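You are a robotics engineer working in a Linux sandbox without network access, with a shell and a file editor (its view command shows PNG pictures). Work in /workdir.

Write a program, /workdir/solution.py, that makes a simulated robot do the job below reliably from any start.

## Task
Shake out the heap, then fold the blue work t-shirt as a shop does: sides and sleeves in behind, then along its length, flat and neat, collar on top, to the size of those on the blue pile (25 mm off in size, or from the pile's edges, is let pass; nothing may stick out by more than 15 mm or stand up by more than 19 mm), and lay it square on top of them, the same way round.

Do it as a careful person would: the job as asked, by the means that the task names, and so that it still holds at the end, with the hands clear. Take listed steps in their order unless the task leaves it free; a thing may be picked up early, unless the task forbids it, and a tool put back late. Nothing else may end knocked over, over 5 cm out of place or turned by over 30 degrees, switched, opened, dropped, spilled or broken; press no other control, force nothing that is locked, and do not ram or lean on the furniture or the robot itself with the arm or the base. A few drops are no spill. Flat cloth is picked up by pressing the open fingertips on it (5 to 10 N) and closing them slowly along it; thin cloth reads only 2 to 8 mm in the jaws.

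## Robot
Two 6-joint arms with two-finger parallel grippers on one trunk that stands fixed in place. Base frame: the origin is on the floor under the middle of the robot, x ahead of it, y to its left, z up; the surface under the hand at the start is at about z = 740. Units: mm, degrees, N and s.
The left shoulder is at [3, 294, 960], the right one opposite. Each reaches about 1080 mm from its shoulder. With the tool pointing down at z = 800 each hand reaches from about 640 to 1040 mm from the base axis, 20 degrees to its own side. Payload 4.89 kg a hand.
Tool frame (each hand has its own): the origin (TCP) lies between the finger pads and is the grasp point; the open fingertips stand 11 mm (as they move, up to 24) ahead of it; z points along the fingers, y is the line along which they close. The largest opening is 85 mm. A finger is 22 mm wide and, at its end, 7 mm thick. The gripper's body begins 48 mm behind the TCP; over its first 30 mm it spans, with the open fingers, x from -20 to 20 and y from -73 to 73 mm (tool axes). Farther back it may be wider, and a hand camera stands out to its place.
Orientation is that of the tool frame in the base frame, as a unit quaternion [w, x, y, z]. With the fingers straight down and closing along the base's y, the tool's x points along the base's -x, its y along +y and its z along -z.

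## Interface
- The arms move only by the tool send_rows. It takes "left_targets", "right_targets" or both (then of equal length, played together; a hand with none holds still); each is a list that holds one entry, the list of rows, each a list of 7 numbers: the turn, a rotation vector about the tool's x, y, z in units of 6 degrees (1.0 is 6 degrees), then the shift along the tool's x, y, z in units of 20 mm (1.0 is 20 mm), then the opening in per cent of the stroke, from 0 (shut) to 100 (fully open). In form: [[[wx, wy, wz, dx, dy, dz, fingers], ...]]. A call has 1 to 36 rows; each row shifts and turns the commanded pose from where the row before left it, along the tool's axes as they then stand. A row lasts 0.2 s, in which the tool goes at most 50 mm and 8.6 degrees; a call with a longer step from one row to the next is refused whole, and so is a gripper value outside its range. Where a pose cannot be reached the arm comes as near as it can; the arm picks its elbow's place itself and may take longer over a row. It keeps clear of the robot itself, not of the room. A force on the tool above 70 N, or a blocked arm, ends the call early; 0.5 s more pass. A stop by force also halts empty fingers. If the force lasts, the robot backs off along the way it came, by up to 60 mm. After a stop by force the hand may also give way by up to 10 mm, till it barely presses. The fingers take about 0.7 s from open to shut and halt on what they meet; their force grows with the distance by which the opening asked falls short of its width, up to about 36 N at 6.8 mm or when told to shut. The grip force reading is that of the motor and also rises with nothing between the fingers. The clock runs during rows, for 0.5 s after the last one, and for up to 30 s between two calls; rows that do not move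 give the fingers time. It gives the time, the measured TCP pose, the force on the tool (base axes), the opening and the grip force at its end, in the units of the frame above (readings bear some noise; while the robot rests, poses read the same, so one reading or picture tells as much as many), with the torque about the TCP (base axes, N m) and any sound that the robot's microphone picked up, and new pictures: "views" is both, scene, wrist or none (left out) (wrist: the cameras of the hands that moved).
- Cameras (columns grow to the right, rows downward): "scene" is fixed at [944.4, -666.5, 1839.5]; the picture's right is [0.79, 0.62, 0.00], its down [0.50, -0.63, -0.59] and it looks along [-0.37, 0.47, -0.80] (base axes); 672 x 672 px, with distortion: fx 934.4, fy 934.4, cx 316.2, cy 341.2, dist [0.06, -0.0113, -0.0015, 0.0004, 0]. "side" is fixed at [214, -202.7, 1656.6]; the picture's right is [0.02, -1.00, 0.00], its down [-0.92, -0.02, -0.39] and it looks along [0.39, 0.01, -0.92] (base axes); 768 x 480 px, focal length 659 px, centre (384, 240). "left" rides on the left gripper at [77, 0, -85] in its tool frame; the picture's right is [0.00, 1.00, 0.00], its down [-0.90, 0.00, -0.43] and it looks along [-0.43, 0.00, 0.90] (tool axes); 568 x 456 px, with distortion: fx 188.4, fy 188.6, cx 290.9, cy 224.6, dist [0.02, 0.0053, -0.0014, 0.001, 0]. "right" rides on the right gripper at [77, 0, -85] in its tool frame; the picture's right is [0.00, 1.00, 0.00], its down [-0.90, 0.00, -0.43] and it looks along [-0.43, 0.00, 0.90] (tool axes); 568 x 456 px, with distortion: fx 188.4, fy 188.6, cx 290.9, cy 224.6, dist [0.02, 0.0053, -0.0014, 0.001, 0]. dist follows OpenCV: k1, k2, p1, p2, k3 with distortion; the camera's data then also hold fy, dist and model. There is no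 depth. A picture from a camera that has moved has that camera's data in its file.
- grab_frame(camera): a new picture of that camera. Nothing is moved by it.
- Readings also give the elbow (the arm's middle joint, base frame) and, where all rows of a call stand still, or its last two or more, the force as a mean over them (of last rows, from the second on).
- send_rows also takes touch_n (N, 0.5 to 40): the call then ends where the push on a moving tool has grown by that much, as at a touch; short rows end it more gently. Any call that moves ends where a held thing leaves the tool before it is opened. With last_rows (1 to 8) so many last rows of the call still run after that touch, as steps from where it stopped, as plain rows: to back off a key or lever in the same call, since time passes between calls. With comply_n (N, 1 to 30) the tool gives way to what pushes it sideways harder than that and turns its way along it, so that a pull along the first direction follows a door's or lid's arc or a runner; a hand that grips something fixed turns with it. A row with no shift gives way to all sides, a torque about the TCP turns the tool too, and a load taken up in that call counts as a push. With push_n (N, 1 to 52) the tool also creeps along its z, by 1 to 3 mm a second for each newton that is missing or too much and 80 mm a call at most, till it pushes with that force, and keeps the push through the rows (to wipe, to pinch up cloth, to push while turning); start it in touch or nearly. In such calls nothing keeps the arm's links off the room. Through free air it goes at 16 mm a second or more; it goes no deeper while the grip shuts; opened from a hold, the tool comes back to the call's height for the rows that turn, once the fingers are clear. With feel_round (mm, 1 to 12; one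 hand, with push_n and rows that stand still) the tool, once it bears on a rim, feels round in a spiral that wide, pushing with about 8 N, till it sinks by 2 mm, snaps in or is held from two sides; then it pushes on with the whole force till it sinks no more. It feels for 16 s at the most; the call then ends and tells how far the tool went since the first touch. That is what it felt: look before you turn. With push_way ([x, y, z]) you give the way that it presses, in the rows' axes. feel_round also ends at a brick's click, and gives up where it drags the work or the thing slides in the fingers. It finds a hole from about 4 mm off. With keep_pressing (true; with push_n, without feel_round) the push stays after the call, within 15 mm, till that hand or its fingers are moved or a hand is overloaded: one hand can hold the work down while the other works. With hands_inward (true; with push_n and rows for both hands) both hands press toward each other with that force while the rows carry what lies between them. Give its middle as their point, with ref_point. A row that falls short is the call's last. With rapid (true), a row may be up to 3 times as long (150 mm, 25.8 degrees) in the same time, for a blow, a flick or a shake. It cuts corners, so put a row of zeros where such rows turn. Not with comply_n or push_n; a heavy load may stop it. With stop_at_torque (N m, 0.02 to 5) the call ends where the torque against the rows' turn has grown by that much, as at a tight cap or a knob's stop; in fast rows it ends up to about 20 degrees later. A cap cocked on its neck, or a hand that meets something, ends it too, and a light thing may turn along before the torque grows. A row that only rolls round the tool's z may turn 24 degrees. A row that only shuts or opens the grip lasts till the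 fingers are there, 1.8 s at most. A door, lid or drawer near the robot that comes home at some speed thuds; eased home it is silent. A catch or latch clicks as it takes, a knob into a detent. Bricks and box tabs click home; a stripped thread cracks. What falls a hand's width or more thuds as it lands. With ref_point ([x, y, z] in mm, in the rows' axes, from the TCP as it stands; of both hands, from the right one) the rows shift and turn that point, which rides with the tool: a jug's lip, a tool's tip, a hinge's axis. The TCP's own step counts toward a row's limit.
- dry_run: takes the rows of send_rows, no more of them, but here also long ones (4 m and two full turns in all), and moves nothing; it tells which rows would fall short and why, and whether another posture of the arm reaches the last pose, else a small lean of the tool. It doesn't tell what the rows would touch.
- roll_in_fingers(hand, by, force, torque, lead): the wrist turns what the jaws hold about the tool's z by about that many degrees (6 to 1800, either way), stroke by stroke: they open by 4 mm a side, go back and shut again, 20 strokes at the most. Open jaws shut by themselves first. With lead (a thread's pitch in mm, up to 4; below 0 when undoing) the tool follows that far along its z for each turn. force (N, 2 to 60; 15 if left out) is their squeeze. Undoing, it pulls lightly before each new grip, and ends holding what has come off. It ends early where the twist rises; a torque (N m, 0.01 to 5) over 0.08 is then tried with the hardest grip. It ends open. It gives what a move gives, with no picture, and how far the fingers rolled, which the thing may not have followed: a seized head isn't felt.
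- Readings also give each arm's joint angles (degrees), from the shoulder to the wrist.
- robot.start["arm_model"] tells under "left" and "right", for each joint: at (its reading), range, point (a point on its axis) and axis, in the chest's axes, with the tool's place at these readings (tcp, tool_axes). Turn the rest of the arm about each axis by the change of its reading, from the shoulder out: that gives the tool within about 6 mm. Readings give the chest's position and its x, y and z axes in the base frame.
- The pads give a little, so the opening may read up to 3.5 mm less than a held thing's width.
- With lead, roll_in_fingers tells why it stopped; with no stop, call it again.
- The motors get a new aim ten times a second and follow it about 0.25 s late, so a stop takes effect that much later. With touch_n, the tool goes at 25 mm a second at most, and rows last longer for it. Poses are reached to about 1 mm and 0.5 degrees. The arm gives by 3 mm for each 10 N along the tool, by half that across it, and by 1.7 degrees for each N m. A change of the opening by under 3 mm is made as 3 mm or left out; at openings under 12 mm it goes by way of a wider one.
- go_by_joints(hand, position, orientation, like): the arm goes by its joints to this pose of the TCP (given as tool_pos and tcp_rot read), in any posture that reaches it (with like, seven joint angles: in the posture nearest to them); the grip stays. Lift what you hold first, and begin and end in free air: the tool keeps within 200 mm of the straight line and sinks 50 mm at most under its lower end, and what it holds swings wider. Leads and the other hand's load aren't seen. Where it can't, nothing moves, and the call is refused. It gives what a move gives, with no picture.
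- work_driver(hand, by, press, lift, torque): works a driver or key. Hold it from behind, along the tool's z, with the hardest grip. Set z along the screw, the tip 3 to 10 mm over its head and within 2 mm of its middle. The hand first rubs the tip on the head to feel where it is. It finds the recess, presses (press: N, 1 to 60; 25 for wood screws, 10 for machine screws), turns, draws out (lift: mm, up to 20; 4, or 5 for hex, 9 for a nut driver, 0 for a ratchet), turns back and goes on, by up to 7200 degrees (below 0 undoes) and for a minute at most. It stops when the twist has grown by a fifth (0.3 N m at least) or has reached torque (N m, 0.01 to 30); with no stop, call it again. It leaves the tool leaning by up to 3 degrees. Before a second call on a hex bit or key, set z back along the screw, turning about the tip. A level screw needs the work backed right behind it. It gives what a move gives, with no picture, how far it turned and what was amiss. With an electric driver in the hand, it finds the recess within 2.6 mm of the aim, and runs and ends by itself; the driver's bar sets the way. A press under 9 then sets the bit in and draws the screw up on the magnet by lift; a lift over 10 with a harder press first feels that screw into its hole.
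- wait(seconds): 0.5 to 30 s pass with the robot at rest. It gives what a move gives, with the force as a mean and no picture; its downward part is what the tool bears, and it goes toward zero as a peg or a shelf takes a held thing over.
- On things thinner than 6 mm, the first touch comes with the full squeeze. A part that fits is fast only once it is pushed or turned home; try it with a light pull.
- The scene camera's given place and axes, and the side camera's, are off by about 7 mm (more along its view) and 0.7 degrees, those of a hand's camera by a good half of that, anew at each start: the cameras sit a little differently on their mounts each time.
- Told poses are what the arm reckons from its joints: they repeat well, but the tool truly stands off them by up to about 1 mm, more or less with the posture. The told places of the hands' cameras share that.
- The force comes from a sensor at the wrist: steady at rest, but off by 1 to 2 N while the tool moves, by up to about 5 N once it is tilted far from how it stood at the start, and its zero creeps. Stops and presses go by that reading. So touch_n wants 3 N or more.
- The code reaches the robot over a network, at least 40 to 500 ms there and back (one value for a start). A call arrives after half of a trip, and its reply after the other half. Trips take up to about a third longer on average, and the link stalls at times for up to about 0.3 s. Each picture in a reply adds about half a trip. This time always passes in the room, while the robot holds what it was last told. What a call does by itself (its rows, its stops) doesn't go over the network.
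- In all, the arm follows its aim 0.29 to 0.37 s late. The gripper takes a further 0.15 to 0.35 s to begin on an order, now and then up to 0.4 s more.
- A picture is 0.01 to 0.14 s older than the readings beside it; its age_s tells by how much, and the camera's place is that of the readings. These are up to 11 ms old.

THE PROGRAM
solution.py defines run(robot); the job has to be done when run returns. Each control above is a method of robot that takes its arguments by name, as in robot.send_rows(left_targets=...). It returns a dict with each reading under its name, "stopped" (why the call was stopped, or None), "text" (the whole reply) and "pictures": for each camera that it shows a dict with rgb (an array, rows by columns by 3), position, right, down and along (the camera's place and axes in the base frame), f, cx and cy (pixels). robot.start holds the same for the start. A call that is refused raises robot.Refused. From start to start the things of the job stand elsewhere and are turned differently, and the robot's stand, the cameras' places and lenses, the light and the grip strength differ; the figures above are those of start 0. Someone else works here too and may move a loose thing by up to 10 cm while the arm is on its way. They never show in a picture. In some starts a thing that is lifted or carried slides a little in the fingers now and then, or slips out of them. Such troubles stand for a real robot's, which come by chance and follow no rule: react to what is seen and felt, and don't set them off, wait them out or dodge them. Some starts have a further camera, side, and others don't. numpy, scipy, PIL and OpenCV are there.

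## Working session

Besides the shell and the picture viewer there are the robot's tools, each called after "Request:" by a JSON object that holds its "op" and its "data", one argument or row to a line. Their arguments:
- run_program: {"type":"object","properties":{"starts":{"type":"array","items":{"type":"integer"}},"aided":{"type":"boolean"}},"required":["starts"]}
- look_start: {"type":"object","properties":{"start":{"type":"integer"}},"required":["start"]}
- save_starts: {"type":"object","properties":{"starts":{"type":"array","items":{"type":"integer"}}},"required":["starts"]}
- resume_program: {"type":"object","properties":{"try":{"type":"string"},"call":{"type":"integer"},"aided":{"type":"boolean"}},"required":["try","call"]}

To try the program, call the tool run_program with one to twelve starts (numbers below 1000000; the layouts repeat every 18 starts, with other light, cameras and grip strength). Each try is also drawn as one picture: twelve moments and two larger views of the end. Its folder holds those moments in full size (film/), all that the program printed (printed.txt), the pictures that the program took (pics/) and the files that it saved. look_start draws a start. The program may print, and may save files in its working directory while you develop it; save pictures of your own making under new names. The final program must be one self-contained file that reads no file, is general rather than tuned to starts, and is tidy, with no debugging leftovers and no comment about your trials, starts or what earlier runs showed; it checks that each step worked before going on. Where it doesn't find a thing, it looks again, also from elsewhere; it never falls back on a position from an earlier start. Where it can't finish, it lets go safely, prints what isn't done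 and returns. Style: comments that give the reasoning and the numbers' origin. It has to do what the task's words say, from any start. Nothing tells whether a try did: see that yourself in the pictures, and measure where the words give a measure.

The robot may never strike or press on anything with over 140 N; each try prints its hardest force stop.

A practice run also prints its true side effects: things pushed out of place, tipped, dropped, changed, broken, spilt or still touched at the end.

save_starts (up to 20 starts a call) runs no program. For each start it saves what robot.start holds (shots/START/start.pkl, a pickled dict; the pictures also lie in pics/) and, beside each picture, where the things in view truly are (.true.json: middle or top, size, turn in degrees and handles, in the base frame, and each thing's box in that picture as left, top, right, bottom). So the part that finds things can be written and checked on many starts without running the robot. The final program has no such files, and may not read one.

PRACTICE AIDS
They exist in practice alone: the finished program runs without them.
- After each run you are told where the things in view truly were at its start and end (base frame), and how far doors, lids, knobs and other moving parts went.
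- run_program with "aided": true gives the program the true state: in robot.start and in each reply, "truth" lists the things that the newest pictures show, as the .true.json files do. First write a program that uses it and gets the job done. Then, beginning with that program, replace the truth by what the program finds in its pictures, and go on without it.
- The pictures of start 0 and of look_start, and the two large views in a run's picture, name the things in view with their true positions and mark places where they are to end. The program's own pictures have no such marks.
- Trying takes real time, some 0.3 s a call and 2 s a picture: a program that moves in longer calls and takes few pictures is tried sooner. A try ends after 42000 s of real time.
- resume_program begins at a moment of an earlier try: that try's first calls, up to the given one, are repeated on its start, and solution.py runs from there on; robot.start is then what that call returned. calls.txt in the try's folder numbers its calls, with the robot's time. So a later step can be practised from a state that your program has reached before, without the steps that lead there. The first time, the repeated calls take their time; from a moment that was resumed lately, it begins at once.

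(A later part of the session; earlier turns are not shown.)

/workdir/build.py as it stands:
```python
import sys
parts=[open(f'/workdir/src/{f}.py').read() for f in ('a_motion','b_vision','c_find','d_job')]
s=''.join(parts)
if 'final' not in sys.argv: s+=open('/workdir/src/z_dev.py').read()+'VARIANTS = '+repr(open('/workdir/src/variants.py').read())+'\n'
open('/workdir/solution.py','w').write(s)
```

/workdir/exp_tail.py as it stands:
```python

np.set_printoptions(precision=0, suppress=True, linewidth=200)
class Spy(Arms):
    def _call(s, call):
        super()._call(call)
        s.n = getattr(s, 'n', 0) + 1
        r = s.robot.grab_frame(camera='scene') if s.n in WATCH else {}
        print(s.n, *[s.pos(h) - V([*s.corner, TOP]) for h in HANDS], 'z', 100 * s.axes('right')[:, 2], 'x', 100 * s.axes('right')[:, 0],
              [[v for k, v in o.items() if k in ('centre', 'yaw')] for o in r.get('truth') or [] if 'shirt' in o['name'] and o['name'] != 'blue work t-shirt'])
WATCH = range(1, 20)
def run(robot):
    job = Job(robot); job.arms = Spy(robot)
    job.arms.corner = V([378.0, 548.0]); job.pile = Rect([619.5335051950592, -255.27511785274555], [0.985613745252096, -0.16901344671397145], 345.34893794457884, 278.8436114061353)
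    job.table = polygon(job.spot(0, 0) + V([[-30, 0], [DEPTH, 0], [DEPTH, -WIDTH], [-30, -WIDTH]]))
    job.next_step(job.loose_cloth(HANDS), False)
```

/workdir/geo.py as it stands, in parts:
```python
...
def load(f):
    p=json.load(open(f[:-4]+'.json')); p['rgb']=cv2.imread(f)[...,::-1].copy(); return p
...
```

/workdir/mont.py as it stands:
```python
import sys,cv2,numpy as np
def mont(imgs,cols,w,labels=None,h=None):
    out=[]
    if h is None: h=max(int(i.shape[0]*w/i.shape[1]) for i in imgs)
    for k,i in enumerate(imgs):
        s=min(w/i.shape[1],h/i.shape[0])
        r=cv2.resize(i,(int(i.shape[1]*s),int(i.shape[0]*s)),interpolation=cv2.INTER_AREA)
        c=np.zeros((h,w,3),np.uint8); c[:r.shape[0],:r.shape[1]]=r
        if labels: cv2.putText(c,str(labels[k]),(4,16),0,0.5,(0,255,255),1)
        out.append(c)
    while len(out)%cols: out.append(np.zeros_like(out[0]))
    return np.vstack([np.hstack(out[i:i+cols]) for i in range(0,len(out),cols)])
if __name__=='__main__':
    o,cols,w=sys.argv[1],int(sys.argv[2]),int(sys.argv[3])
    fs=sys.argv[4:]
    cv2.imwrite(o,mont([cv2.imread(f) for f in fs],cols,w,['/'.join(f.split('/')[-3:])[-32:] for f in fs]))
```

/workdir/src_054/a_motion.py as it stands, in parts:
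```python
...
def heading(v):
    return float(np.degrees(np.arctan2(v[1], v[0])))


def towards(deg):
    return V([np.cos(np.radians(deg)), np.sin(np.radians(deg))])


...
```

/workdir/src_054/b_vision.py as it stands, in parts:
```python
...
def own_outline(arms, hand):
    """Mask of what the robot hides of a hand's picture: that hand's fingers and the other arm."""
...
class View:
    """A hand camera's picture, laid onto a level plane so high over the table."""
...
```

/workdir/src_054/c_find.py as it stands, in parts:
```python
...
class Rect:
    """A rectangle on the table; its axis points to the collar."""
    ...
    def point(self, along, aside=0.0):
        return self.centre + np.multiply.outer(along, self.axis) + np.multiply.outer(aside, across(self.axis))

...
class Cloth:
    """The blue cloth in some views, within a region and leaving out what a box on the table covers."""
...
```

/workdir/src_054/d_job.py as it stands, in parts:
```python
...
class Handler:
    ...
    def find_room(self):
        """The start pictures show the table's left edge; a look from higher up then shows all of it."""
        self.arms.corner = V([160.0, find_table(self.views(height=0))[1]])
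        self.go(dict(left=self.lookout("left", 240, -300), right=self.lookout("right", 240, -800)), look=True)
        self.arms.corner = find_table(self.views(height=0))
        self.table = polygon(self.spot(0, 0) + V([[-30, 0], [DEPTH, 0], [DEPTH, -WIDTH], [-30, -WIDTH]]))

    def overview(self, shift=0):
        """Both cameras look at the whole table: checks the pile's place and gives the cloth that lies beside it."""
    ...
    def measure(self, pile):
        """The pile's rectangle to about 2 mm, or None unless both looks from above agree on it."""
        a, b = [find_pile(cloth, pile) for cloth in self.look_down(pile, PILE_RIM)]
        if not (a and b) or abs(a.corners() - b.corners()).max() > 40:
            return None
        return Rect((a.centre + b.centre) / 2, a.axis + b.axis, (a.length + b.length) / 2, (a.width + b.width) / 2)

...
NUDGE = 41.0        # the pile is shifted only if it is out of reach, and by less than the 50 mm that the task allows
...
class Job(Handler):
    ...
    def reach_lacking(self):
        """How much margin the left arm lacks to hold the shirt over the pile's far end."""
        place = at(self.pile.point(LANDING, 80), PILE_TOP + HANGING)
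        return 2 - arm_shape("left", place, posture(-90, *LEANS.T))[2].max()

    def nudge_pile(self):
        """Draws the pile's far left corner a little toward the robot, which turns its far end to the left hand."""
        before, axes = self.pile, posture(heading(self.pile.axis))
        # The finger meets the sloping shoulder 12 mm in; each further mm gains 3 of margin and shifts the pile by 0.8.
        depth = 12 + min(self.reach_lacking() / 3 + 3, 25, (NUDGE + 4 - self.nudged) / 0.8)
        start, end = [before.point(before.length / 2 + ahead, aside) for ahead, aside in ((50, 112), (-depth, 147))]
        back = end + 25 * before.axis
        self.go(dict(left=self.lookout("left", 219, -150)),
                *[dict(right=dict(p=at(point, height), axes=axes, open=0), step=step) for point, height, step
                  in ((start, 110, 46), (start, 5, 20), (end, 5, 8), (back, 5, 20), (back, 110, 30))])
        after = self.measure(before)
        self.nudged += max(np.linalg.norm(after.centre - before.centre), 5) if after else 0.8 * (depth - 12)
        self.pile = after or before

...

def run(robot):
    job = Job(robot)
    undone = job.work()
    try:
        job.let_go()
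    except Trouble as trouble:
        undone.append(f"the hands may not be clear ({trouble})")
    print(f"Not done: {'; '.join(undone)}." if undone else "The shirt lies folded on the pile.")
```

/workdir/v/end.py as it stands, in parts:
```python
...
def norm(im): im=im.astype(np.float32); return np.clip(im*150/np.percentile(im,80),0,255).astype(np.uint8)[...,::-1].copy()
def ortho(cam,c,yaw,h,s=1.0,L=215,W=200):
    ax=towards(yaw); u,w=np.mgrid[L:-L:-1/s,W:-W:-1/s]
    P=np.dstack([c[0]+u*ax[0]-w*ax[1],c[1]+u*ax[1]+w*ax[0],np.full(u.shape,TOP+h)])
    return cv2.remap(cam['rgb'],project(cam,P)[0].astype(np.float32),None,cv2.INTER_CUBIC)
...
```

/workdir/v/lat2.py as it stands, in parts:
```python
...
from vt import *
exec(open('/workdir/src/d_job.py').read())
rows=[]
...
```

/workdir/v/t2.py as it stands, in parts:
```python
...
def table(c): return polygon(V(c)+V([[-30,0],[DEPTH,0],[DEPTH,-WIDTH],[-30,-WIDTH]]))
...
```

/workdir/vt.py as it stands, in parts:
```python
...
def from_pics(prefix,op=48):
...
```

View /workdir/runs/054_start223/film.png

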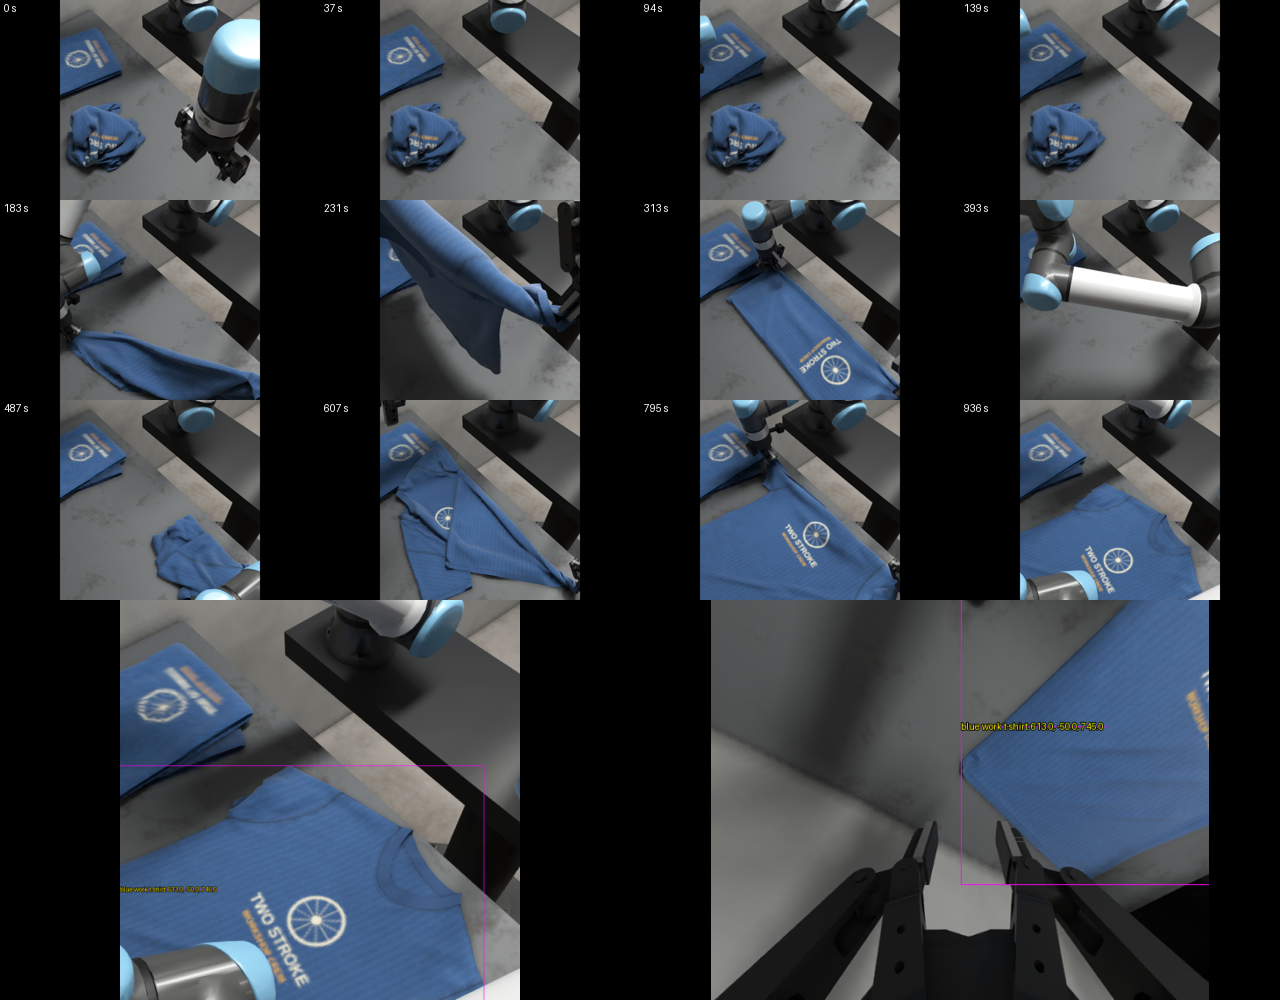

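```bash
cd /workdir && python - <<'E' 2>&1 | tail -40
import sys,os; sys.path.insert(0,'/workdir')
import vt, solution as S, numpy as np, glob, json, cv2
from v.t2 import PIL,TAB,table
from v.end import norm,ortho
V=np.array
ims=[]
for name in ['054_start223']+[os.path.basename(d) for d in sorted(glob.glob('runs/0[45]*_start*')) if int(d.split('start')[1])%18==7 and '054' not in d][-4:]:
    d='runs/'+name; p=PIL[7]; j=S.Job.__new__(S.Job); j.pile=P0=S.Rect(V(p[:2])-7*S.towards(p[2]+90),S.towards(p[2]+90),340,272)
    J=[(os.path.basename(f)[:-5].split('_'),json.load(open(f))) for f in sorted(glob.glob(d+'/pics/*.json'))]
    J=[(n[0],n[1],x) for n,x in J if n[1] in S.HANDS]
    for a,b in zip(J,J[1:]):
        if a[1]==b[1]=='right' and abs(a[2]['position'][2]-b[2]['position'][2])<8 and a[2]['position'][2]>1150 and V(a[2]['right'])@V(b[2]['right'])<-.99 and int(a[0])<50:
            def ld(pile,h):
                for k in (a,b):
                    A=vt.from_pics(f'{name}/pics/{k[0]}',85); yield S.Cloth([S.View(A.last['pictures']['right'],S.own_outline(A,'right'),h)],table(TAB[7]))
            j.look_down=ld; m=j.measure(j.pile); j.pile=m or j.pile; print(name,a[0],bool(m),(j.pile.point(7)-p[:2]).round(),round(S.heading(j.pile.axis),1),round(j.pile.length),round(j.pile.width),'lacking',round(j.reach_lacking()))
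            if '054' in name or '050' in name:
                im=norm(ortho(vt.from_pics(f'{name}/pics/{a[0]}',85).last['pictures']['right'],P0.point(0),-12,30)); cv2.putText(im,name[:3]+' '+a[0],(5,20),0,.7,(0,255,255),2); ims.append(im)
while len(ims)%5: ims.append(ims[0]*0)
cv2.imwrite('v/a.png',np.vstack([np.hstack(ims[i:i+5]) for i in range(0,len(ims),5)]))
E
```

```text
054_start223 003 True [1. 2.] -11.7 345 275 lacking 125
054_start223 011 True [-13.  -1.] -5.5 347 281 lacking 70
054_start223 018 True [-20.  -6.] -0.2 359 283 lacking 33
054_start223 025 True [-19.  -5.] -0.4 358 284 lacking 34
054_start223 032 True [-21.  -6.] -0.1 359 283 lacking 33
054_start223 039 True [-20.  -6.] -0.4 358 284 lacking 35
054_start223 046 True [-20.  -6.] 0.0 358 283 lacking 31
043_start151 003 True [-1. -2.] -12.3 345 276 lacking 132
043_start151 011 True [-20.  -3.] -4.8 346 278 lacking 61
043_start151 018 True [-41.  -8.] 4.1 346 278 lacking -19
048_start169 003 True [ 0. -1.] -12.0 335 267 lacking 130
048_start169 011 True [-16.  -3.] -4.5 336 272 lacking 64
048_start169 018 True [-40. -10.] 5.0 336 271 lacking -20
049_start187 004 True [-0. -0.] -11.8 345 276 lacking 127
049_start187 011 True [-19.  -3.] -4.1 345 276 lacking 57
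049_start187 019 True [-30.  -8.] 0.7 349 281 lacking 18
049_start187 027 True [-30.  -7.] 0.8 349 281 lacking 17
049_start187 034 True [-29.  -8.] 2.2 353 281 lacking 9
049_start187 041 True [-30.  -8.] 2.0 353 282 lacking 10
050_start205 003 True [-2. -1.] -12.2 341 272 lacking 129
050_start205 011 True [-23.  -3.] -3.6 342 273 lacking 50
050_start205 018 True [-40.  -6.] 3.9 342 274 lacking -20
```

View /workdir/v/a.png

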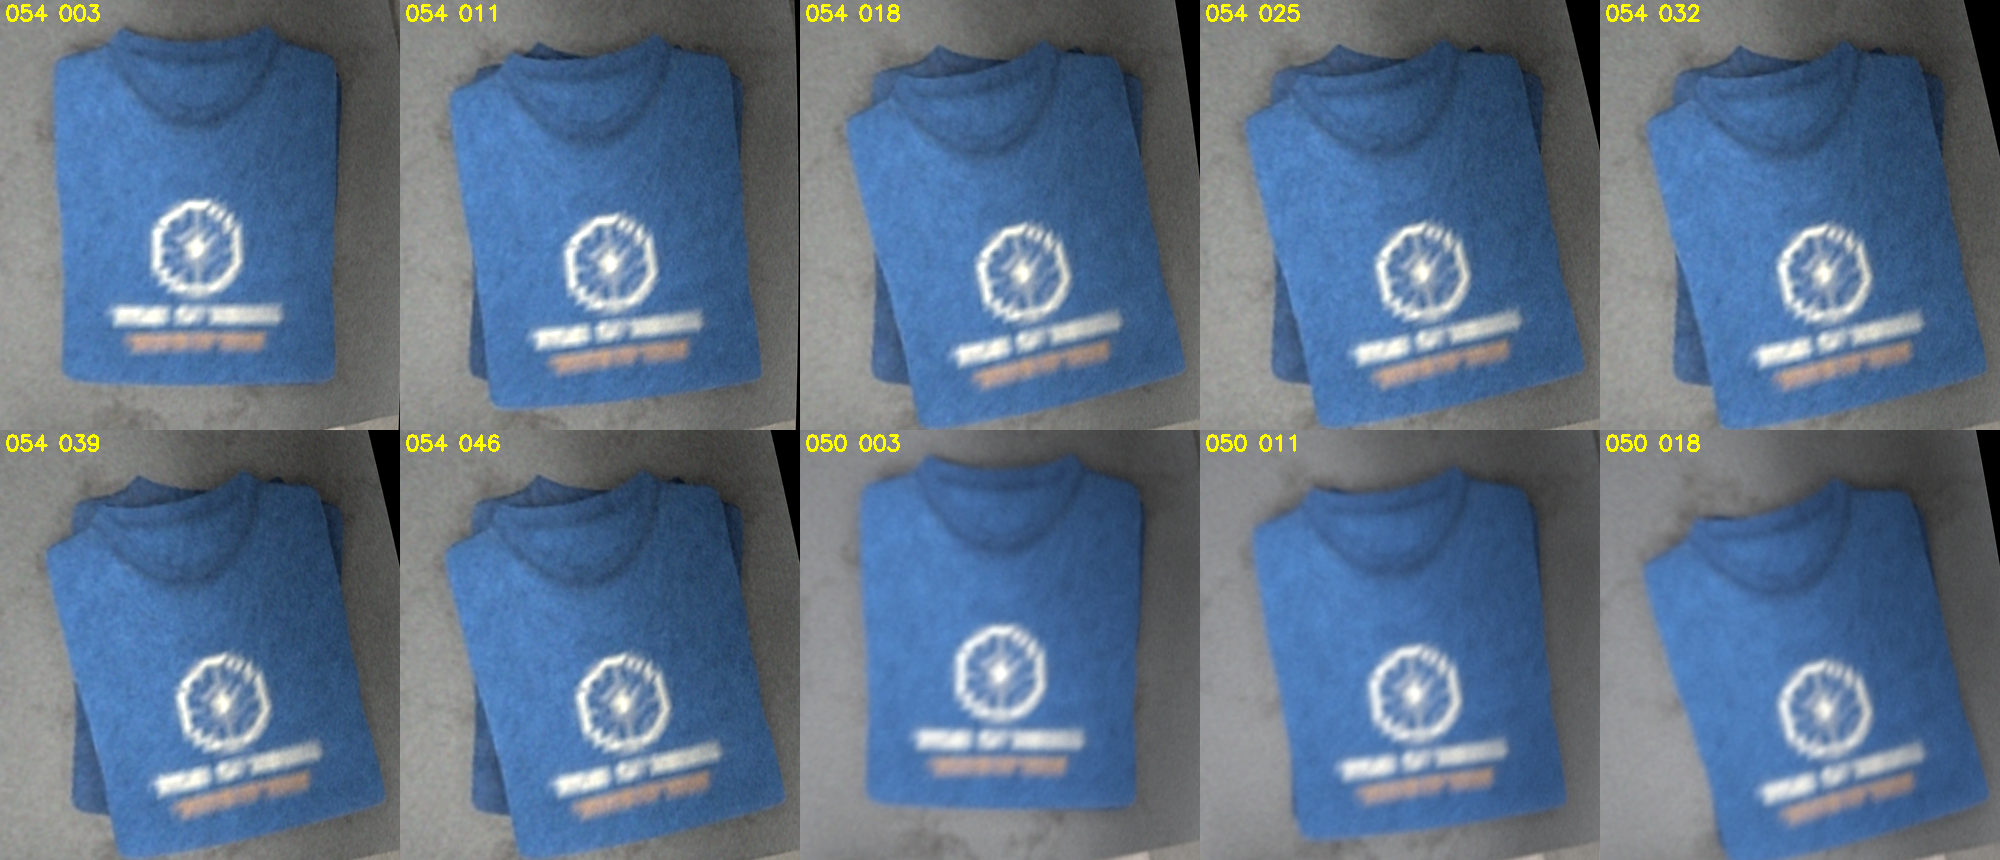

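```bash
cd /workdir && python - <<'E'
p='src/d_job.py'; s=open(p).read()
old=s[s.index("        # The finger meets the sloping shoulder 12 mm in;"):s.index("        back = end + 25 * before.axis")]
new='''        # The finger meets the sloping shoulder 4 mm in; each further mm gains 3 of margin and shifts the pile by 0.8.
        push = min(self.reach_lacking() / 3 + 3, 25, (NUDGE + 4 - self.nudged) / 0.8)
        # It slants after the turning corner, and 25 mm inside it, so that it also takes the lower shirt, which lies askew.
        start, end = [before.point(before.length / 2 + ahead, 112 - 0.4 * ahead) for ahead in (50, -4 - push)]
'''
s=s.replace(old,new); assert "0.8 * (depth - 12)" in s
s=s.replace("0.8 * (depth - 12)","0.8 * push")
open(p,'w').write(s)
open('exp_tail.py','w').write('''
def run(robot):
    job = Job(robot); job.find_room(); job.overview(); first = job.pile
    while job.reach_lacking() > 0 and job.nudged < NUDGE:
        job.nudge_pile()
        print((job.pile.centre - first.centre).round(), round(heading(job.pile.axis), 1), round(job.pile.length), round(job.pile.width), 'lack', round(job.reach_lacking()),
              [(o['centre'][:2], o['yaw']) for o in job.arms.last['truth'] if o['name'].startswith('folded blue')])
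''')
E
python build.py final && cat exp_tail.py >> solution.py
```

```text
(no output)
```

Request:
{"op": "run_program", "data": {
  "starts": [223,187,169],
  "aided": true
}}

```text
start 223: the program ran to its end; ended at 57 s after 12 calls; force stops 0; side effects: none; picture: runs/055_start223/film.png
truly, at the start (base frame, mm): blue work t-shirt middle [612.0, -193.0, 780.0], its own corners (two of the hem, then the upper outer ends) [[494.0, -180.0, 742.0], [624.0, -175.0, 742.0], [506.0, -295.0, 741.0], [541.0, -121.0, 741.0]], the middle of its top edge [745.0, -223.0, 745.0], 13% lying open; folded blue work t-shirt middle [541.0, -549.0, 769.0], turned -102.0 degrees; folded blue work t-shirt middle [542.0, -555.0, 749.0], turned -105.0 degrees
truly, at the end (base frame, mm): blue work t-shirt middle [612.0, -193.0, 780.0], its own corners (two of the hem, then the upper outer ends) [[494.0, -180.0, 742.0], [624.0, -175.0, 742.0], [506.0, -295.0, 741.0], [541.0, -121.0, 741.0]], the middle of its top edge [745.0, -223.0, 745.0], 13% lying open; folded blue work t-shirt middle [496.0, -558.0, 769.0], turned -87.0 degrees; folded blue work t-shirt middle [509.0, -563.0, 749.0], turned -92.0 degrees
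[-26.  -3.] -2.9 346 277 lack 37 [([514.0, -553.0], -94.0), ([526.0, -564.0], -98.0)]
[-45.  -9.] 3.7 346 277 lack -24 [([496.0, -558.0], -87.0), ([509.0, -563.0], -92.0)]

start 187: the program ran to its end; ended at 59 s after 12 calls; force stops 0; side effects: none; picture: runs/055_start187/film.png
truly, at the start (base frame, mm): blue work t-shirt middle [612.0, -193.0, 780.0], its own corners (two of the hem, then the upper outer ends) [[494.0, -180.0, 742.0], [624.0, -175.0, 742.0], [506.0, -295.0, 741.0], [541.0, -121.0, 741.0]], the middle of its top edge [745.0, -223.0, 745.0], 13% lying open; folded blue work t-shirt middle [541.0, -549.0, 769.0], turned -102.0 degrees; folded blue work t-shirt middle [542.0, -555.0, 749.0], turned -105.0 degrees
truly, at the end (base frame, mm): blue work t-shirt middle [612.0, -193.0, 780.0], its own corners (two of the hem, then the upper outer ends) [[494.0, -180.0, 742.0], [624.0, -175.0, 742.0], [506.0, -295.0, 741.0], [541.0, -121.0, 741.0]], the middle of its top edge [745.0, -223.0, 745.0], 13% lying open; folded blue work t-shirt middle [493.0, -558.0, 769.0], turned -87.0 degrees; folded blue work t-shirt middle [508.0, -563.0, 749.0], turned -92.0 degrees
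[-24.  -4.] -3.6 346 277 lack 47 [([516.0, -553.0], -94.0), ([527.0, -564.0], -99.0)]
[-46. -10.] 3.6 346 277 lack -21 [([493.0, -558.0], -87.0), ([508.0, -563.0], -92.0)]

start 169: the program ran to its end; ended at 56 s after 13 calls; force stops 0; side effects: none; picture: runs/055_start169/film.png
truly, at the start (base frame, mm): blue work t-shirt middle [612.0, -193.0, 780.0], its own corners (two of the hem, then the upper outer ends) [[494.0, -180.0, 742.0], [624.0, -175.0, 742.0], [506.0, -295.0, 741.0], [541.0, -121.0, 741.0]], the middle of its top edge [745.0, -223.0, 745.0], 13% lying open; folded blue work t-shirt middle [541.0, -549.0, 769.0], turned -102.0 degrees; folded blue work t-shirt middle [542.0, -555.0, 749.0], turned -105.0 degrees
truly, at the end (base frame, mm): blue work t-shirt middle [612.0, -193.0, 780.0], its own corners (two of the hem, then the upper outer ends) [[494.0, -180.0, 742.0], [624.0, -175.0, 742.0], [506.0, -295.0, 741.0], [541.0, -121.0, 741.0]], the middle of its top edge [745.0, -223.0, 745.0], 13% lying open; folded blue work t-shirt middle [485.0, -559.0, 769.0], turned -85.0 degrees; folded blue work t-shirt middle [499.0, -562.0, 749.0], turned -90.0 degrees
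[-32.  -4.] -1.5 336 268 lack 24 [([506.0, -553.0], -92.0), ([520.0, -565.0], -97.0)]
[-54. -11.] 5.5 335 268 lack -41 [([485.0, -559.0], -85.0), ([499.0, -562.0], -90.0)]
```

```bash
cd /workdir && python - <<'E'
p='src/d_job.py'; s=open(p).read()
old=s[s.index("        # The finger meets the sloping shoulder 4 mm in;"):s.index("        back = end + 25 * before.axis")]
new='''        # The finger meets the shoulder 177 mm from the middle; each further mm gains 2.8 of margin and shifts the pile by 0.85.
        push = min(self.reach_lacking() / 2.8 + 2, 25, (NUDGE + 2 - self.nudged) / 0.85)
        # It slants after the turning corner, 25 mm inside it, so that it also takes the lower shirt, which lies askew.
        start, end = [before.point(177 + ahead, 110 - 0.4 * ahead) for ahead in (45, -push)]
'''
s=s.replace(old,new); assert "0.8 * push" in s
s=s.replace("0.8 * push","0.85 * push")
open(p,'w').write(s)
E
python build.py final && cat exp_tail.py >> solution.py
```

```text
(no output)
```

Request:
{"op": "run_program", "data": {
  "starts": [223,187,169,205,151],
  "aided": true
}}

```text
start 223: the program ran to its end; ended at 56 s after 12 calls; force stops 0; side effects: none; picture: runs/056_start223/film.png
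truly, at the start (base frame, mm): blue work t-shirt middle [612.0, -193.0, 780.0], its own corners (two of the hem, then the upper outer ends) [[494.0, -180.0, 742.0], [624.0, -175.0, 742.0], [506.0, -295.0, 741.0], [541.0, -121.0, 741.0]], the middle of its top edge [745.0, -223.0, 745.0], 13% lying open; folded blue work t-shirt middle [541.0, -549.0, 769.0], turned -102.0 degrees; folded blue work t-shirt middle [542.0, -555.0, 749.0], turned -105.0 degrees
truly, at the end (base frame, mm): blue work t-shirt middle [612.0, -193.0, 780.0], its own corners (two of the hem, then the upper outer ends) [[494.0, -180.0, 742.0], [624.0, -175.0, 742.0], [506.0, -295.0, 741.0], [541.0, -121.0, 741.0]], the middle of its top edge [745.0, -223.0, 745.0], 13% lying open; folded blue work t-shirt middle [499.0, -556.0, 769.0], turned -90.0 degrees; folded blue work t-shirt middle [512.0, -565.0, 749.0], turned -94.0 degrees
[-23.  -3.] -4.6 346 277 lack 52 [([518.0, -552.0], -95.0), ([529.0, -562.0], -100.0)]
[-41.  -8.] 1.2 346 277 lack -3 [([499.0, -556.0], -90.0), ([512.0, -565.0], -94.0)]

start 187: the program ran to its end; ended at 59 s after 12 calls; force stops 0; side effects: none; picture: runs/056_start187/film.png
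truly, at the start (base frame, mm): blue work t-shirt middle [612.0, -193.0, 780.0], its own corners (two of the hem, then the upper outer ends) [[494.0, -180.0, 742.0], [624.0, -175.0, 742.0], [506.0, -295.0, 741.0], [541.0, -121.0, 741.0]], the middle of its top edge [745.0, -223.0, 745.0], 13% lying open; folded blue work t-shirt middle [541.0, -549.0, 769.0], turned -102.0 degrees; folded blue work t-shirt middle [542.0, -555.0, 749.0], turned -105.0 degrees
truly, at the end (base frame, mm): blue work t-shirt middle [612.0, -193.0, 780.0], its own corners (two of the hem, then the upper outer ends) [[494.0, -180.0, 742.0], [624.0, -175.0, 742.0], [506.0, -295.0, 741.0], [541.0, -121.0, 741.0]], the middle of its top edge [745.0, -223.0, 745.0], 13% lying open; folded blue work t-shirt middle [500.0, -557.0, 769.0], turned -89.0 degrees; folded blue work t-shirt middle [513.0, -564.0, 749.0], turned -94.0 degrees
[-19.  -3.] -5.6 346 277 lack 67 [([521.0, -552.0], -96.0), ([532.0, -561.0], -101.0)]
[-41.  -9.] 1.6 346 277 lack -2 [([500.0, -557.0], -89.0), ([513.0, -564.0], -94.0)]

start 169: the program ran to its end; ended at 54 s after 12 calls; force stops 0; side effects: none; picture: runs/056_start169/film.png
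truly, at the start (base frame, mm): blue work t-shirt middle [612.0, -193.0, 780.0], its own corners (two of the hem, then the upper outer ends) [[494.0, -180.0, 742.0], [624.0, -175.0, 742.0], [506.0, -295.0, 741.0], [541.0, -121.0, 741.0]], the middle of its top edge [745.0, -223.0, 745.0], 13% lying open; folded blue work t-shirt middle [541.0, -549.0, 769.0], turned -102.0 degrees; folded blue work t-shirt middle [542.0, -555.0, 749.0], turned -105.0 degrees
truly, at the end (base frame, mm): blue work t-shirt middle [612.0, -193.0, 780.0], its own corners (two of the hem, then the upper outer ends) [[494.0, -180.0, 742.0], [624.0, -175.0, 742.0], [506.0, -295.0, 741.0], [541.0, -121.0, 741.0]], the middle of its top edge [745.0, -223.0, 745.0], 13% lying open; folded blue work t-shirt middle [498.0, -556.0, 769.0], turned -89.0 degrees; folded blue work t-shirt middle [511.0, -564.0, 749.0], turned -94.0 degrees
[-21.  -3.] -5.0 335 268 lack 61 [([518.0, -552.0], -95.0), ([529.0, -561.0], -100.0)]
[-42.  -7.] 1.3 335 268 lack -2 [([498.0, -556.0], -89.0), ([511.0, -564.0], -94.0)]

start 205: the program ran to its end; ended at 56 s after 12 calls; force stops 0; side effects: none; picture: runs/056_start205/film.png
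truly, at the start (base frame, mm): blue work t-shirt middle [612.0, -193.0, 780.0], its own corners (two of the hem, then the upper outer ends) [[494.0, -180.0, 742.0], [624.0, -175.0, 742.0], [506.0, -295.0, 741.0], [541.0, -121.0, 741.0]], the middle of its top edge [745.0, -223.0, 745.0], 13% lying open; folded blue work t-shirt middle [541.0, -549.0, 769.0], turned -102.0 degrees; folded blue work t-shirt middle [542.0, -555.0, 749.0], turned -105.0 degrees
truly, at the end (base frame, mm): blue work t-shirt middle [612.0, -193.0, 780.0], its own corners (two of the hem, then the upper outer ends) [[494.0, -180.0, 742.0], [624.0, -175.0, 742.0], [506.0, -295.0, 741.0], [541.0, -121.0, 741.0]], the middle of its top edge [745.0, -223.0, 745.0], 13% lying open; folded blue work t-shirt middle [497.0, -556.0, 769.0], turned -89.0 degrees; folded blue work t-shirt middle [510.0, -563.0, 749.0], turned -94.0 degrees
[-23.  -2.] -5.1 343 274 lack 57 [([517.0, -551.0], -95.0), ([529.0, -561.0], -100.0)]
[-43.  -7.] 1.3 342 274 lack -6 [([497.0, -556.0], -89.0), ([510.0, -563.0], -94.0)]

start 151: the program ran to its end; ended at 52 s after 12 calls; force stops 0; side effects: none; picture: runs/056_start151/film.png
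truly, at the start (base frame, mm): blue work t-shirt middle [612.0, -193.0, 780.0], its own corners (two of the hem, then the upper outer ends) [[494.0, -180.0, 742.0], [624.0, -175.0, 742.0], [506.0, -295.0, 741.0], [541.0, -121.0, 741.0]], the middle of its top edge [745.0, -223.0, 745.0], 13% lying open; folded blue work t-shirt middle [541.0, -549.0, 769.0], turned -102.0 degrees; folded blue work t-shirt middle [542.0, -555.0, 749.0], turned -105.0 degrees
truly, at the end (base frame, mm): blue work t-shirt middle [612.0, -193.0, 780.0], its own corners (two of the hem, then the upper outer ends) [[494.0, -180.0, 742.0], [624.0, -175.0, 742.0], [506.0, -295.0, 741.0], [541.0, -121.0, 741.0]], the middle of its top edge [745.0, -223.0, 745.0], 13% lying open; folded blue work t-shirt middle [495.0, -556.0, 769.0], turned -88.0 degrees; folded blue work t-shirt middle [509.0, -563.0, 749.0], turned -93.0 degrees
[-24.  -3.] -4.8 346 277 lack 54 [([517.0, -552.0], -95.0), ([529.0, -561.0], -100.0)]
[-46.  -8.] 1.7 346 277 lack -11 [([495.0, -556.0], -88.0), ([509.0, -563.0], -93.0)]
```

```bash
cd /workdir && python build.py final; LAST=1 C=6 W=320 python v/fin.py 054 198 200 201 202 207 210 212 213 215 216 233
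```

```text
198.085 along [-181.  179.] aside [-159.  138.] width 297 bulge [11, 9] print [-79.   4.] peak 40.0 pile off [-0. -0.] -0.3
200.083 along [-196.  167.] aside [-152.  138.] width 289 bulge [9, 6] print [-97. -13.] peak 38.0 pile off [-1. -1.] 0.5
201.084 along [-182.  174.] aside [-138.  146.] width 284 bulge [3, 4] print [-81.   1.] peak 45.0 pile off [-1. -1.] 0.2
202.070 along [-180.  182.] aside [-138.  149.] width 287 bulge [4, 4] print [-76.   4.] peak 38.0 pile off [-2.  0.] -0.1
207.099 along [-184.  188.] aside [-141.  145.] width 286 bulge [4, 4] print [-72.  -9.] peak 44.0 pile off [-0. -3.] -0.4
210.070 along [-181.  189.] aside [-156.  132.] width 288 bulge [11, 10] print [-60. -16.] peak 46.0 pile off [ 1. -2.] -0.3
212.071 along [-185.  171.] aside [-143.  144.] width 287 bulge [5, 6] print [-75.   2.] peak 41.0 pile off [ 0. -1.] 0.2
213.170 along [-181.  180.] aside [-136.  146.] width 282 bulge [3, 4] print [-76.  10.] peak 47.0 pile off [-1.  0.] 0.4
215.071 along [-188.  179.] aside [-143.  142.] width 285 bulge [3, 6] print [-77.  -8.] peak 38.0 pile off [-0. -1.] -0.2
216.084 along [-186.  183.] aside [-149.  141.] width 290 bulge [5, 5] print [-75.  -4.] peak 41.0 pile off [-1.  1.] -0.1
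233.210 along [-185.  188.] aside [-138.  153.] width 290 bulge [4, 3] print [-80.  21.] peak 45.0 pile off [-1.  0.] -0.1
```

View /workdir/v/e.png

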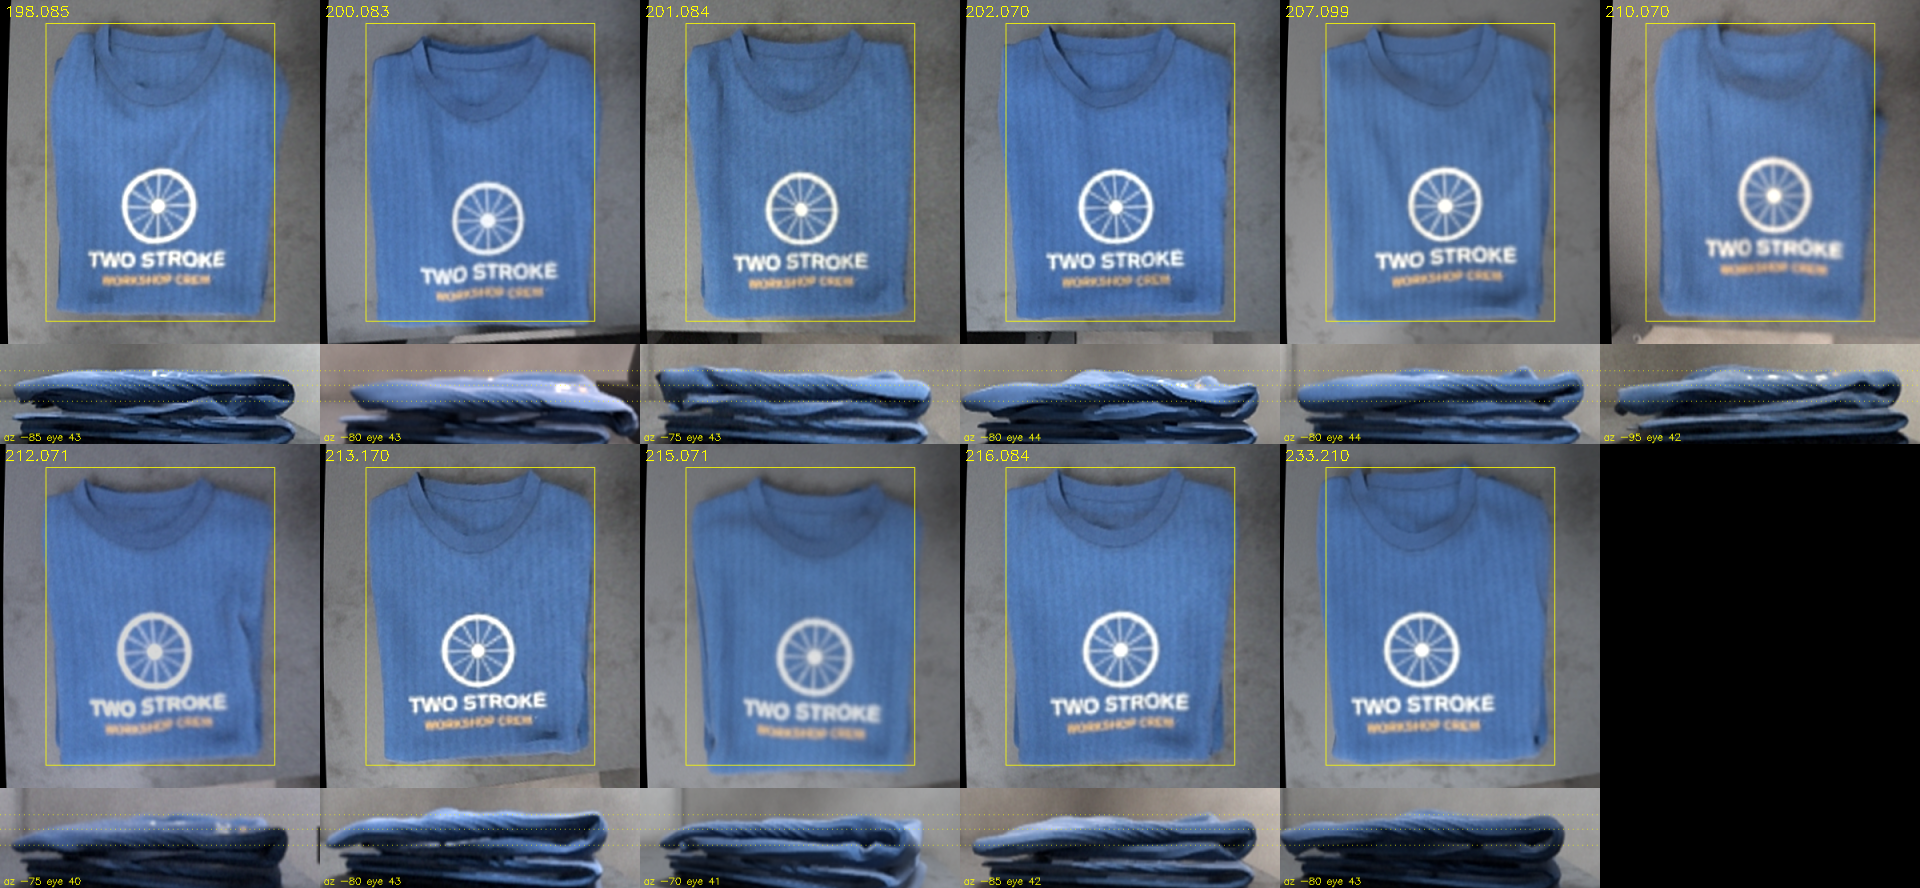

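```bash
cd /workdir && cp src/d_job.py /tmp/d_job_056.py && python - <<'E'
p='src/d_job.py'; s=open(p).read()
s=s.replace("110 - 0.4 * ahead","117 - 0.55 * ahead").replace("self.reach_lacking() / 2.8 + 2","self.reach_lacking() / 3 + 2").replace("gains 2.8 of margin","gains 3 of margin").replace("corner, 25 mm inside it","corner, 20 mm inside it")
open(p,'w').write(s)
E
python build.py final && cat exp_tail.py >> solution.py
```

```text
(no output)
```

Request:
{"op": "run_program", "data": {
  "starts": [223,187,169,151,133,115],
  "aided": true
}}

```text
start 223: the program ran to its end; ended at 73 s after 15 calls; force stops 0; side effects: none; picture: runs/057_start223/film.png
truly, at the start (base frame, mm): blue work t-shirt middle [612.0, -193.0, 780.0], its own corners (two of the hem, then the upper outer ends) [[494.0, -180.0, 742.0], [624.0, -175.0, 742.0], [506.0, -295.0, 741.0], [541.0, -121.0, 741.0]], the middle of its top edge [745.0, -223.0, 745.0], 13% lying open; folded blue work t-shirt middle [541.0, -549.0, 769.0], turned -102.0 degrees; folded blue work t-shirt middle [542.0, -555.0, 749.0], turned -105.0 degrees
truly, at the end (base frame, mm): blue work t-shirt middle [612.0, -193.0, 780.0], its own corners (two of the hem, then the upper outer ends) [[494.0, -180.0, 742.0], [624.0, -175.0, 742.0], [506.0, -295.0, 741.0], [541.0, -121.0, 741.0]], the middle of its top edge [745.0, -223.0, 745.0], 13% lying open; folded blue work t-shirt middle [504.0, -552.0, 769.0], turned -87.0 degrees; folded blue work t-shirt middle [517.0, -559.0, 749.0], turned -93.0 degrees
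[-16.  -1.] -4.8 346 277 lack 58 [([524.0, -550.0], -96.0), ([534.0, -559.0], -101.0)]
[-31.  -4.] 1.2 346 278 lack 3 [([509.0, -552.0], -90.0), ([521.0, -561.0], -95.0)]
[-37.  -4.] 3.4 346 278 lack -22 [([504.0, -552.0], -87.0), ([517.0, -559.0], -93.0)]

start 187: the program ran to its end; ended at 77 s after 15 calls; force stops 0; side effects: none; picture: runs/057_start187/film.png
truly, at the start (base frame, mm): blue work t-shirt middle [612.0, -193.0, 780.0], its own corners (two of the hem, then the upper outer ends) [[494.0, -180.0, 742.0], [624.0, -175.0, 742.0], [506.0, -295.0, 741.0], [541.0, -121.0, 741.0]], the middle of its top edge [745.0, -223.0, 745.0], 13% lying open; folded blue work t-shirt middle [541.0, -549.0, 769.0], turned -102.0 degrees; folded blue work t-shirt middle [542.0, -555.0, 749.0], turned -105.0 degrees
truly, at the end (base frame, mm): blue work t-shirt middle [612.0, -193.0, 780.0], its own corners (two of the hem, then the upper outer ends) [[494.0, -180.0, 742.0], [624.0, -175.0, 742.0], [506.0, -295.0, 741.0], [541.0, -121.0, 741.0]], the middle of its top edge [745.0, -223.0, 745.0], 13% lying open; folded blue work t-shirt middle [503.0, -553.0, 769.0], turned -88.0 degrees; folded blue work t-shirt middle [515.0, -560.0, 749.0], turned -93.0 degrees
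[-15.  -2.] -6.1 345 277 lack 72 [([525.0, -550.0], -97.0), ([535.0, -559.0], -102.0)]
[-30.  -3.] 0.5 346 277 lack 10 [([510.0, -552.0], -90.0), ([522.0, -562.0], -95.0)]
[-38.  -5.] 3.1 345 277 lack -15 [([503.0, -553.0], -88.0), ([515.0, -560.0], -93.0)]

start 169: the program ran to its end; ended at 71 s after 15 calls; force stops 0; side effects: none; picture: runs/057_start169/film.png
truly, at the start (base frame, mm): blue work t-shirt middle [612.0, -193.0, 780.0], its own corners (two of the hem, then the upper outer ends) [[494.0, -180.0, 742.0], [624.0, -175.0, 742.0], [506.0, -295.0, 741.0], [541.0, -121.0, 741.0]], the middle of its top edge [745.0, -223.0, 745.0], 13% lying open; folded blue work t-shirt middle [541.0, -549.0, 769.0], turned -102.0 degrees; folded blue work t-shirt middle [542.0, -555.0, 749.0], turned -105.0 degrees
truly, at the end (base frame, mm): blue work t-shirt middle [612.0, -193.0, 780.0], its own corners (two of the hem, then the upper outer ends) [[494.0, -180.0, 742.0], [624.0, -175.0, 742.0], [506.0, -295.0, 741.0], [541.0, -121.0, 741.0]], the middle of its top edge [745.0, -223.0, 745.0], 13% lying open; folded blue work t-shirt middle [503.0, -553.0, 769.0], turned -87.0 degrees; folded blue work t-shirt middle [516.0, -559.0, 749.0], turned -93.0 degrees
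[-14.  -0.] -6.0 335 268 lack 73 [([526.0, -550.0], -96.0), ([536.0, -558.0], -102.0)]
[-30.  -3.] 0.6 335 269 lack 11 [([509.0, -552.0], -90.0), ([521.0, -562.0], -95.0)]
[-37.  -4.] 3.3 335 269 lack -15 [([503.0, -553.0], -87.0), ([516.0, -559.0], -93.0)]

start 151: the program ran to its end; ended at 54 s after 12 calls; force stops 0; side effects: none; picture: runs/057_start151/film.png
truly, at the start (base frame, mm): blue work t-shirt middle [612.0, -193.0, 780.0], its own corners (two of the hem, then the upper outer ends) [[494.0, -180.0, 742.0], [624.0, -175.0, 742.0], [506.0, -295.0, 741.0], [541.0, -121.0, 741.0]], the middle of its top edge [745.0, -223.0, 745.0], 13% lying open; folded blue work t-shirt middle [541.0, -549.0, 769.0], turned -102.0 degrees; folded blue work t-shirt middle [542.0, -555.0, 749.0], turned -105.0 degrees
truly, at the end (base frame, mm): blue work t-shirt middle [612.0, -193.0, 780.0], its own corners (two of the hem, then the upper outer ends) [[494.0, -180.0, 742.0], [624.0, -175.0, 742.0], [506.0, -295.0, 741.0], [541.0, -121.0, 741.0]], the middle of its top edge [745.0, -223.0, 745.0], 13% lying open; folded blue work t-shirt middle [506.0, -553.0, 769.0], turned -89.0 degrees; folded blue work t-shirt middle [519.0, -561.0, 749.0], turned -94.0 degrees
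[-18.  -1.] -4.7 346 277 lack 57 [([522.0, -550.0], -95.0), ([533.0, -560.0], -101.0)]
[-35.  -5.] 1.6 346 277 lack -2 [([506.0, -553.0], -89.0), ([519.0, -561.0], -94.0)]

start 133: the program ran to its end; ended at 55 s after 12 calls; force stops 0; side effects: none; picture: runs/057_start133/film.png
truly, at the start (base frame, mm): blue work t-shirt middle [612.0, -193.0, 780.0], its own corners (two of the hem, then the upper outer ends) [[494.0, -180.0, 742.0], [624.0, -175.0, 742.0], [506.0, -295.0, 741.0], [541.0, -121.0, 741.0]], the middle of its top edge [745.0, -223.0, 745.0], 13% lying open; folded blue work t-shirt middle [541.0, -549.0, 769.0], turned -102.0 degrees; folded blue work t-shirt middle [542.0, -555.0, 749.0], turned -105.0 degrees
truly, at the end (base frame, mm): blue work t-shirt middle [612.0, -193.0, 780.0], its own corners (two of the hem, then the upper outer ends) [[494.0, -180.0, 742.0], [624.0, -175.0, 742.0], [506.0, -295.0, 741.0], [541.0, -121.0, 741.0]], the middle of its top edge [745.0, -223.0, 745.0], 13% lying open; folded blue work t-shirt middle [508.0, -551.0, 769.0], turned -89.0 degrees; folded blue work t-shirt middle [520.0, -561.0, 749.0], turned -95.0 degrees
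[-18.  -0.] -4.2 340 272 lack 53 [([522.0, -550.0], -95.0), ([533.0, -560.0], -100.0)]
[-32.  -3.] 1.4 340 272 lack -1 [([508.0, -551.0], -89.0), ([520.0, -561.0], -95.0)]

start 115: the program ran to its end; ended at 75 s after 15 calls; force stops 0; side effects: none; picture: runs/057_start115/film.png
truly, at the start (base frame, mm): blue work t-shirt middle [612.0, -193.0, 780.0], its own corners (two of the hem, then the upper outer ends) [[494.0, -180.0, 742.0], [624.0, -175.0, 742.0], [506.0, -295.0, 741.0], [541.0, -121.0, 741.0]], the middle of its top edge [745.0, -223.0, 745.0], 13% lying open; folded blue work t-shirt middle [541.0, -549.0, 769.0], turned -102.0 degrees; folded blue work t-shirt middle [542.0, -555.0, 749.0], turned -105.0 degrees
truly, at the end (base frame, mm): blue work t-shirt middle [612.0, -193.0, 780.0], its own corners (two of the hem, then the upper outer ends) [[494.0, -180.0, 742.0], [624.0, -175.0, 742.0], [506.0, -295.0, 741.0], [541.0, -121.0, 741.0]], the middle of its top edge [745.0, -223.0, 745.0], 13% lying open; folded blue work t-shirt middle [503.0, -553.0, 769.0], turned -87.0 degrees; folded blue work t-shirt middle [516.0, -559.0, 749.0], turned -93.0 degrees
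[-17.  -0.] -4.5 347 277 lack 57 [([522.0, -550.0], -95.0), ([533.0, -559.0], -100.0)]
[-32.  -3.] 1.2 346 278 lack 3 [([508.0, -552.0], -89.0), ([520.0, -561.0], -95.0)]
[-37.  -4.] 3.4 346 278 lack -18 [([503.0, -553.0], -87.0), ([516.0, -559.0], -93.0)]
```

```bash
cd /workdir && python build.py final; cat v/ov.py | head -20; python v/ov.py 054_start233 | cut -c1-160 | tail -20
```

```text
# overviews of a final-build try
import sys,os; sys.path.insert(0,'/workdir')
from vt import *
from v.t2 import PIL,TAB,table
name=sys.argv[1]; d='/workdir/runs/'+name; st=int(name.split('start')[1]); p=PIL[st%18]
P=Rect(V(p[:2])-9*towards(p[2]+90),towards(p[2]+90),345,276); ims=[];lab=[];corner=None
for f in sorted(glob.glob(d+'/pics/*_left.json'))[1:]:
    n=os.path.basename(f)[:3]
    if not os.path.exists(f.replace('left','right')): continue
    A=from_pics(f'{name}/pics/{n}',50)
    if min(A.pos(h)[2] for h in HANDS)<1250: continue
    if corner is None:
        corner=find_table([View(A.last['pictures'][h],own_outline(A,h),0) for h in HANDS]); print('corner',corner,TAB[st%18]); continue
    if sys.argv[2:] and n not in sys.argv[2:]: continue
    vs=[View(A.last['pictures'][h],own_outline(A,h),3) for h in HANDS]; c=Cloth(vs,table(corner),P)
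    if c.area<15000 or (ims and abs(c.area-la)<1500): continue
    la=c.area; ends=far_corners(c,0); hem = Rect(np.mean(ends, 0), -across(ends[0] - ends[1]), 0, np.linalg.norm(ends[0] - ends[1])); along = hem.local(c.points)[:, 0]
    s,b=find_strip(c),c.area>266000 and find_flat(c)
    print(n,round(c.area/1000),'hem',find_hem(c) is not None,round(hem.width),round(heading(hem.axis)),round(along.max()),[round((abs(along + k) < 10).sum() * .2) for k in (30, 130, 200, 260)],'strip',bool(s),'flat',bool(b))
    w=V([v.seen+.02 for v in vs])[...,None]; im=np.ascontiguousarray((V([v.rgb for v in vs])*w).sum(0)/w.sum(0)*(.7+.7*c.seen[...,None]))
corner [372. 552.] (373, 545)
002 33 hem False 168 3 27 [192, 194, 34, 0] strip False flat False
033 206 hem True 401 -5 9 [406, 405, 404, 405] strip False flat False
058 242 hem True 452 0 8 [428, 432, 429, 427] strip False flat False
070 316 hem True 429 -9 14 [462, 470, 466, 468] strip False flat False
103 252 hem False 509 -6 32 [524, 545, 560, 572] strip False flat False
134 245 hem False 479 -13 35 [342, 558, 588, 592] strip False flat False
150 52 hem False 124 14 29 [159, 207, 143, 94] strip False flat False
179 245 hem True 452 0 6 [420, 421, 416, 412] strip False flat False
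190 316 hem True 441 -10 16 [465, 462, 465, 469] strip False flat True
200 156 hem False 638 1 15 [642, 626, 618, 0] strip True flat False
```

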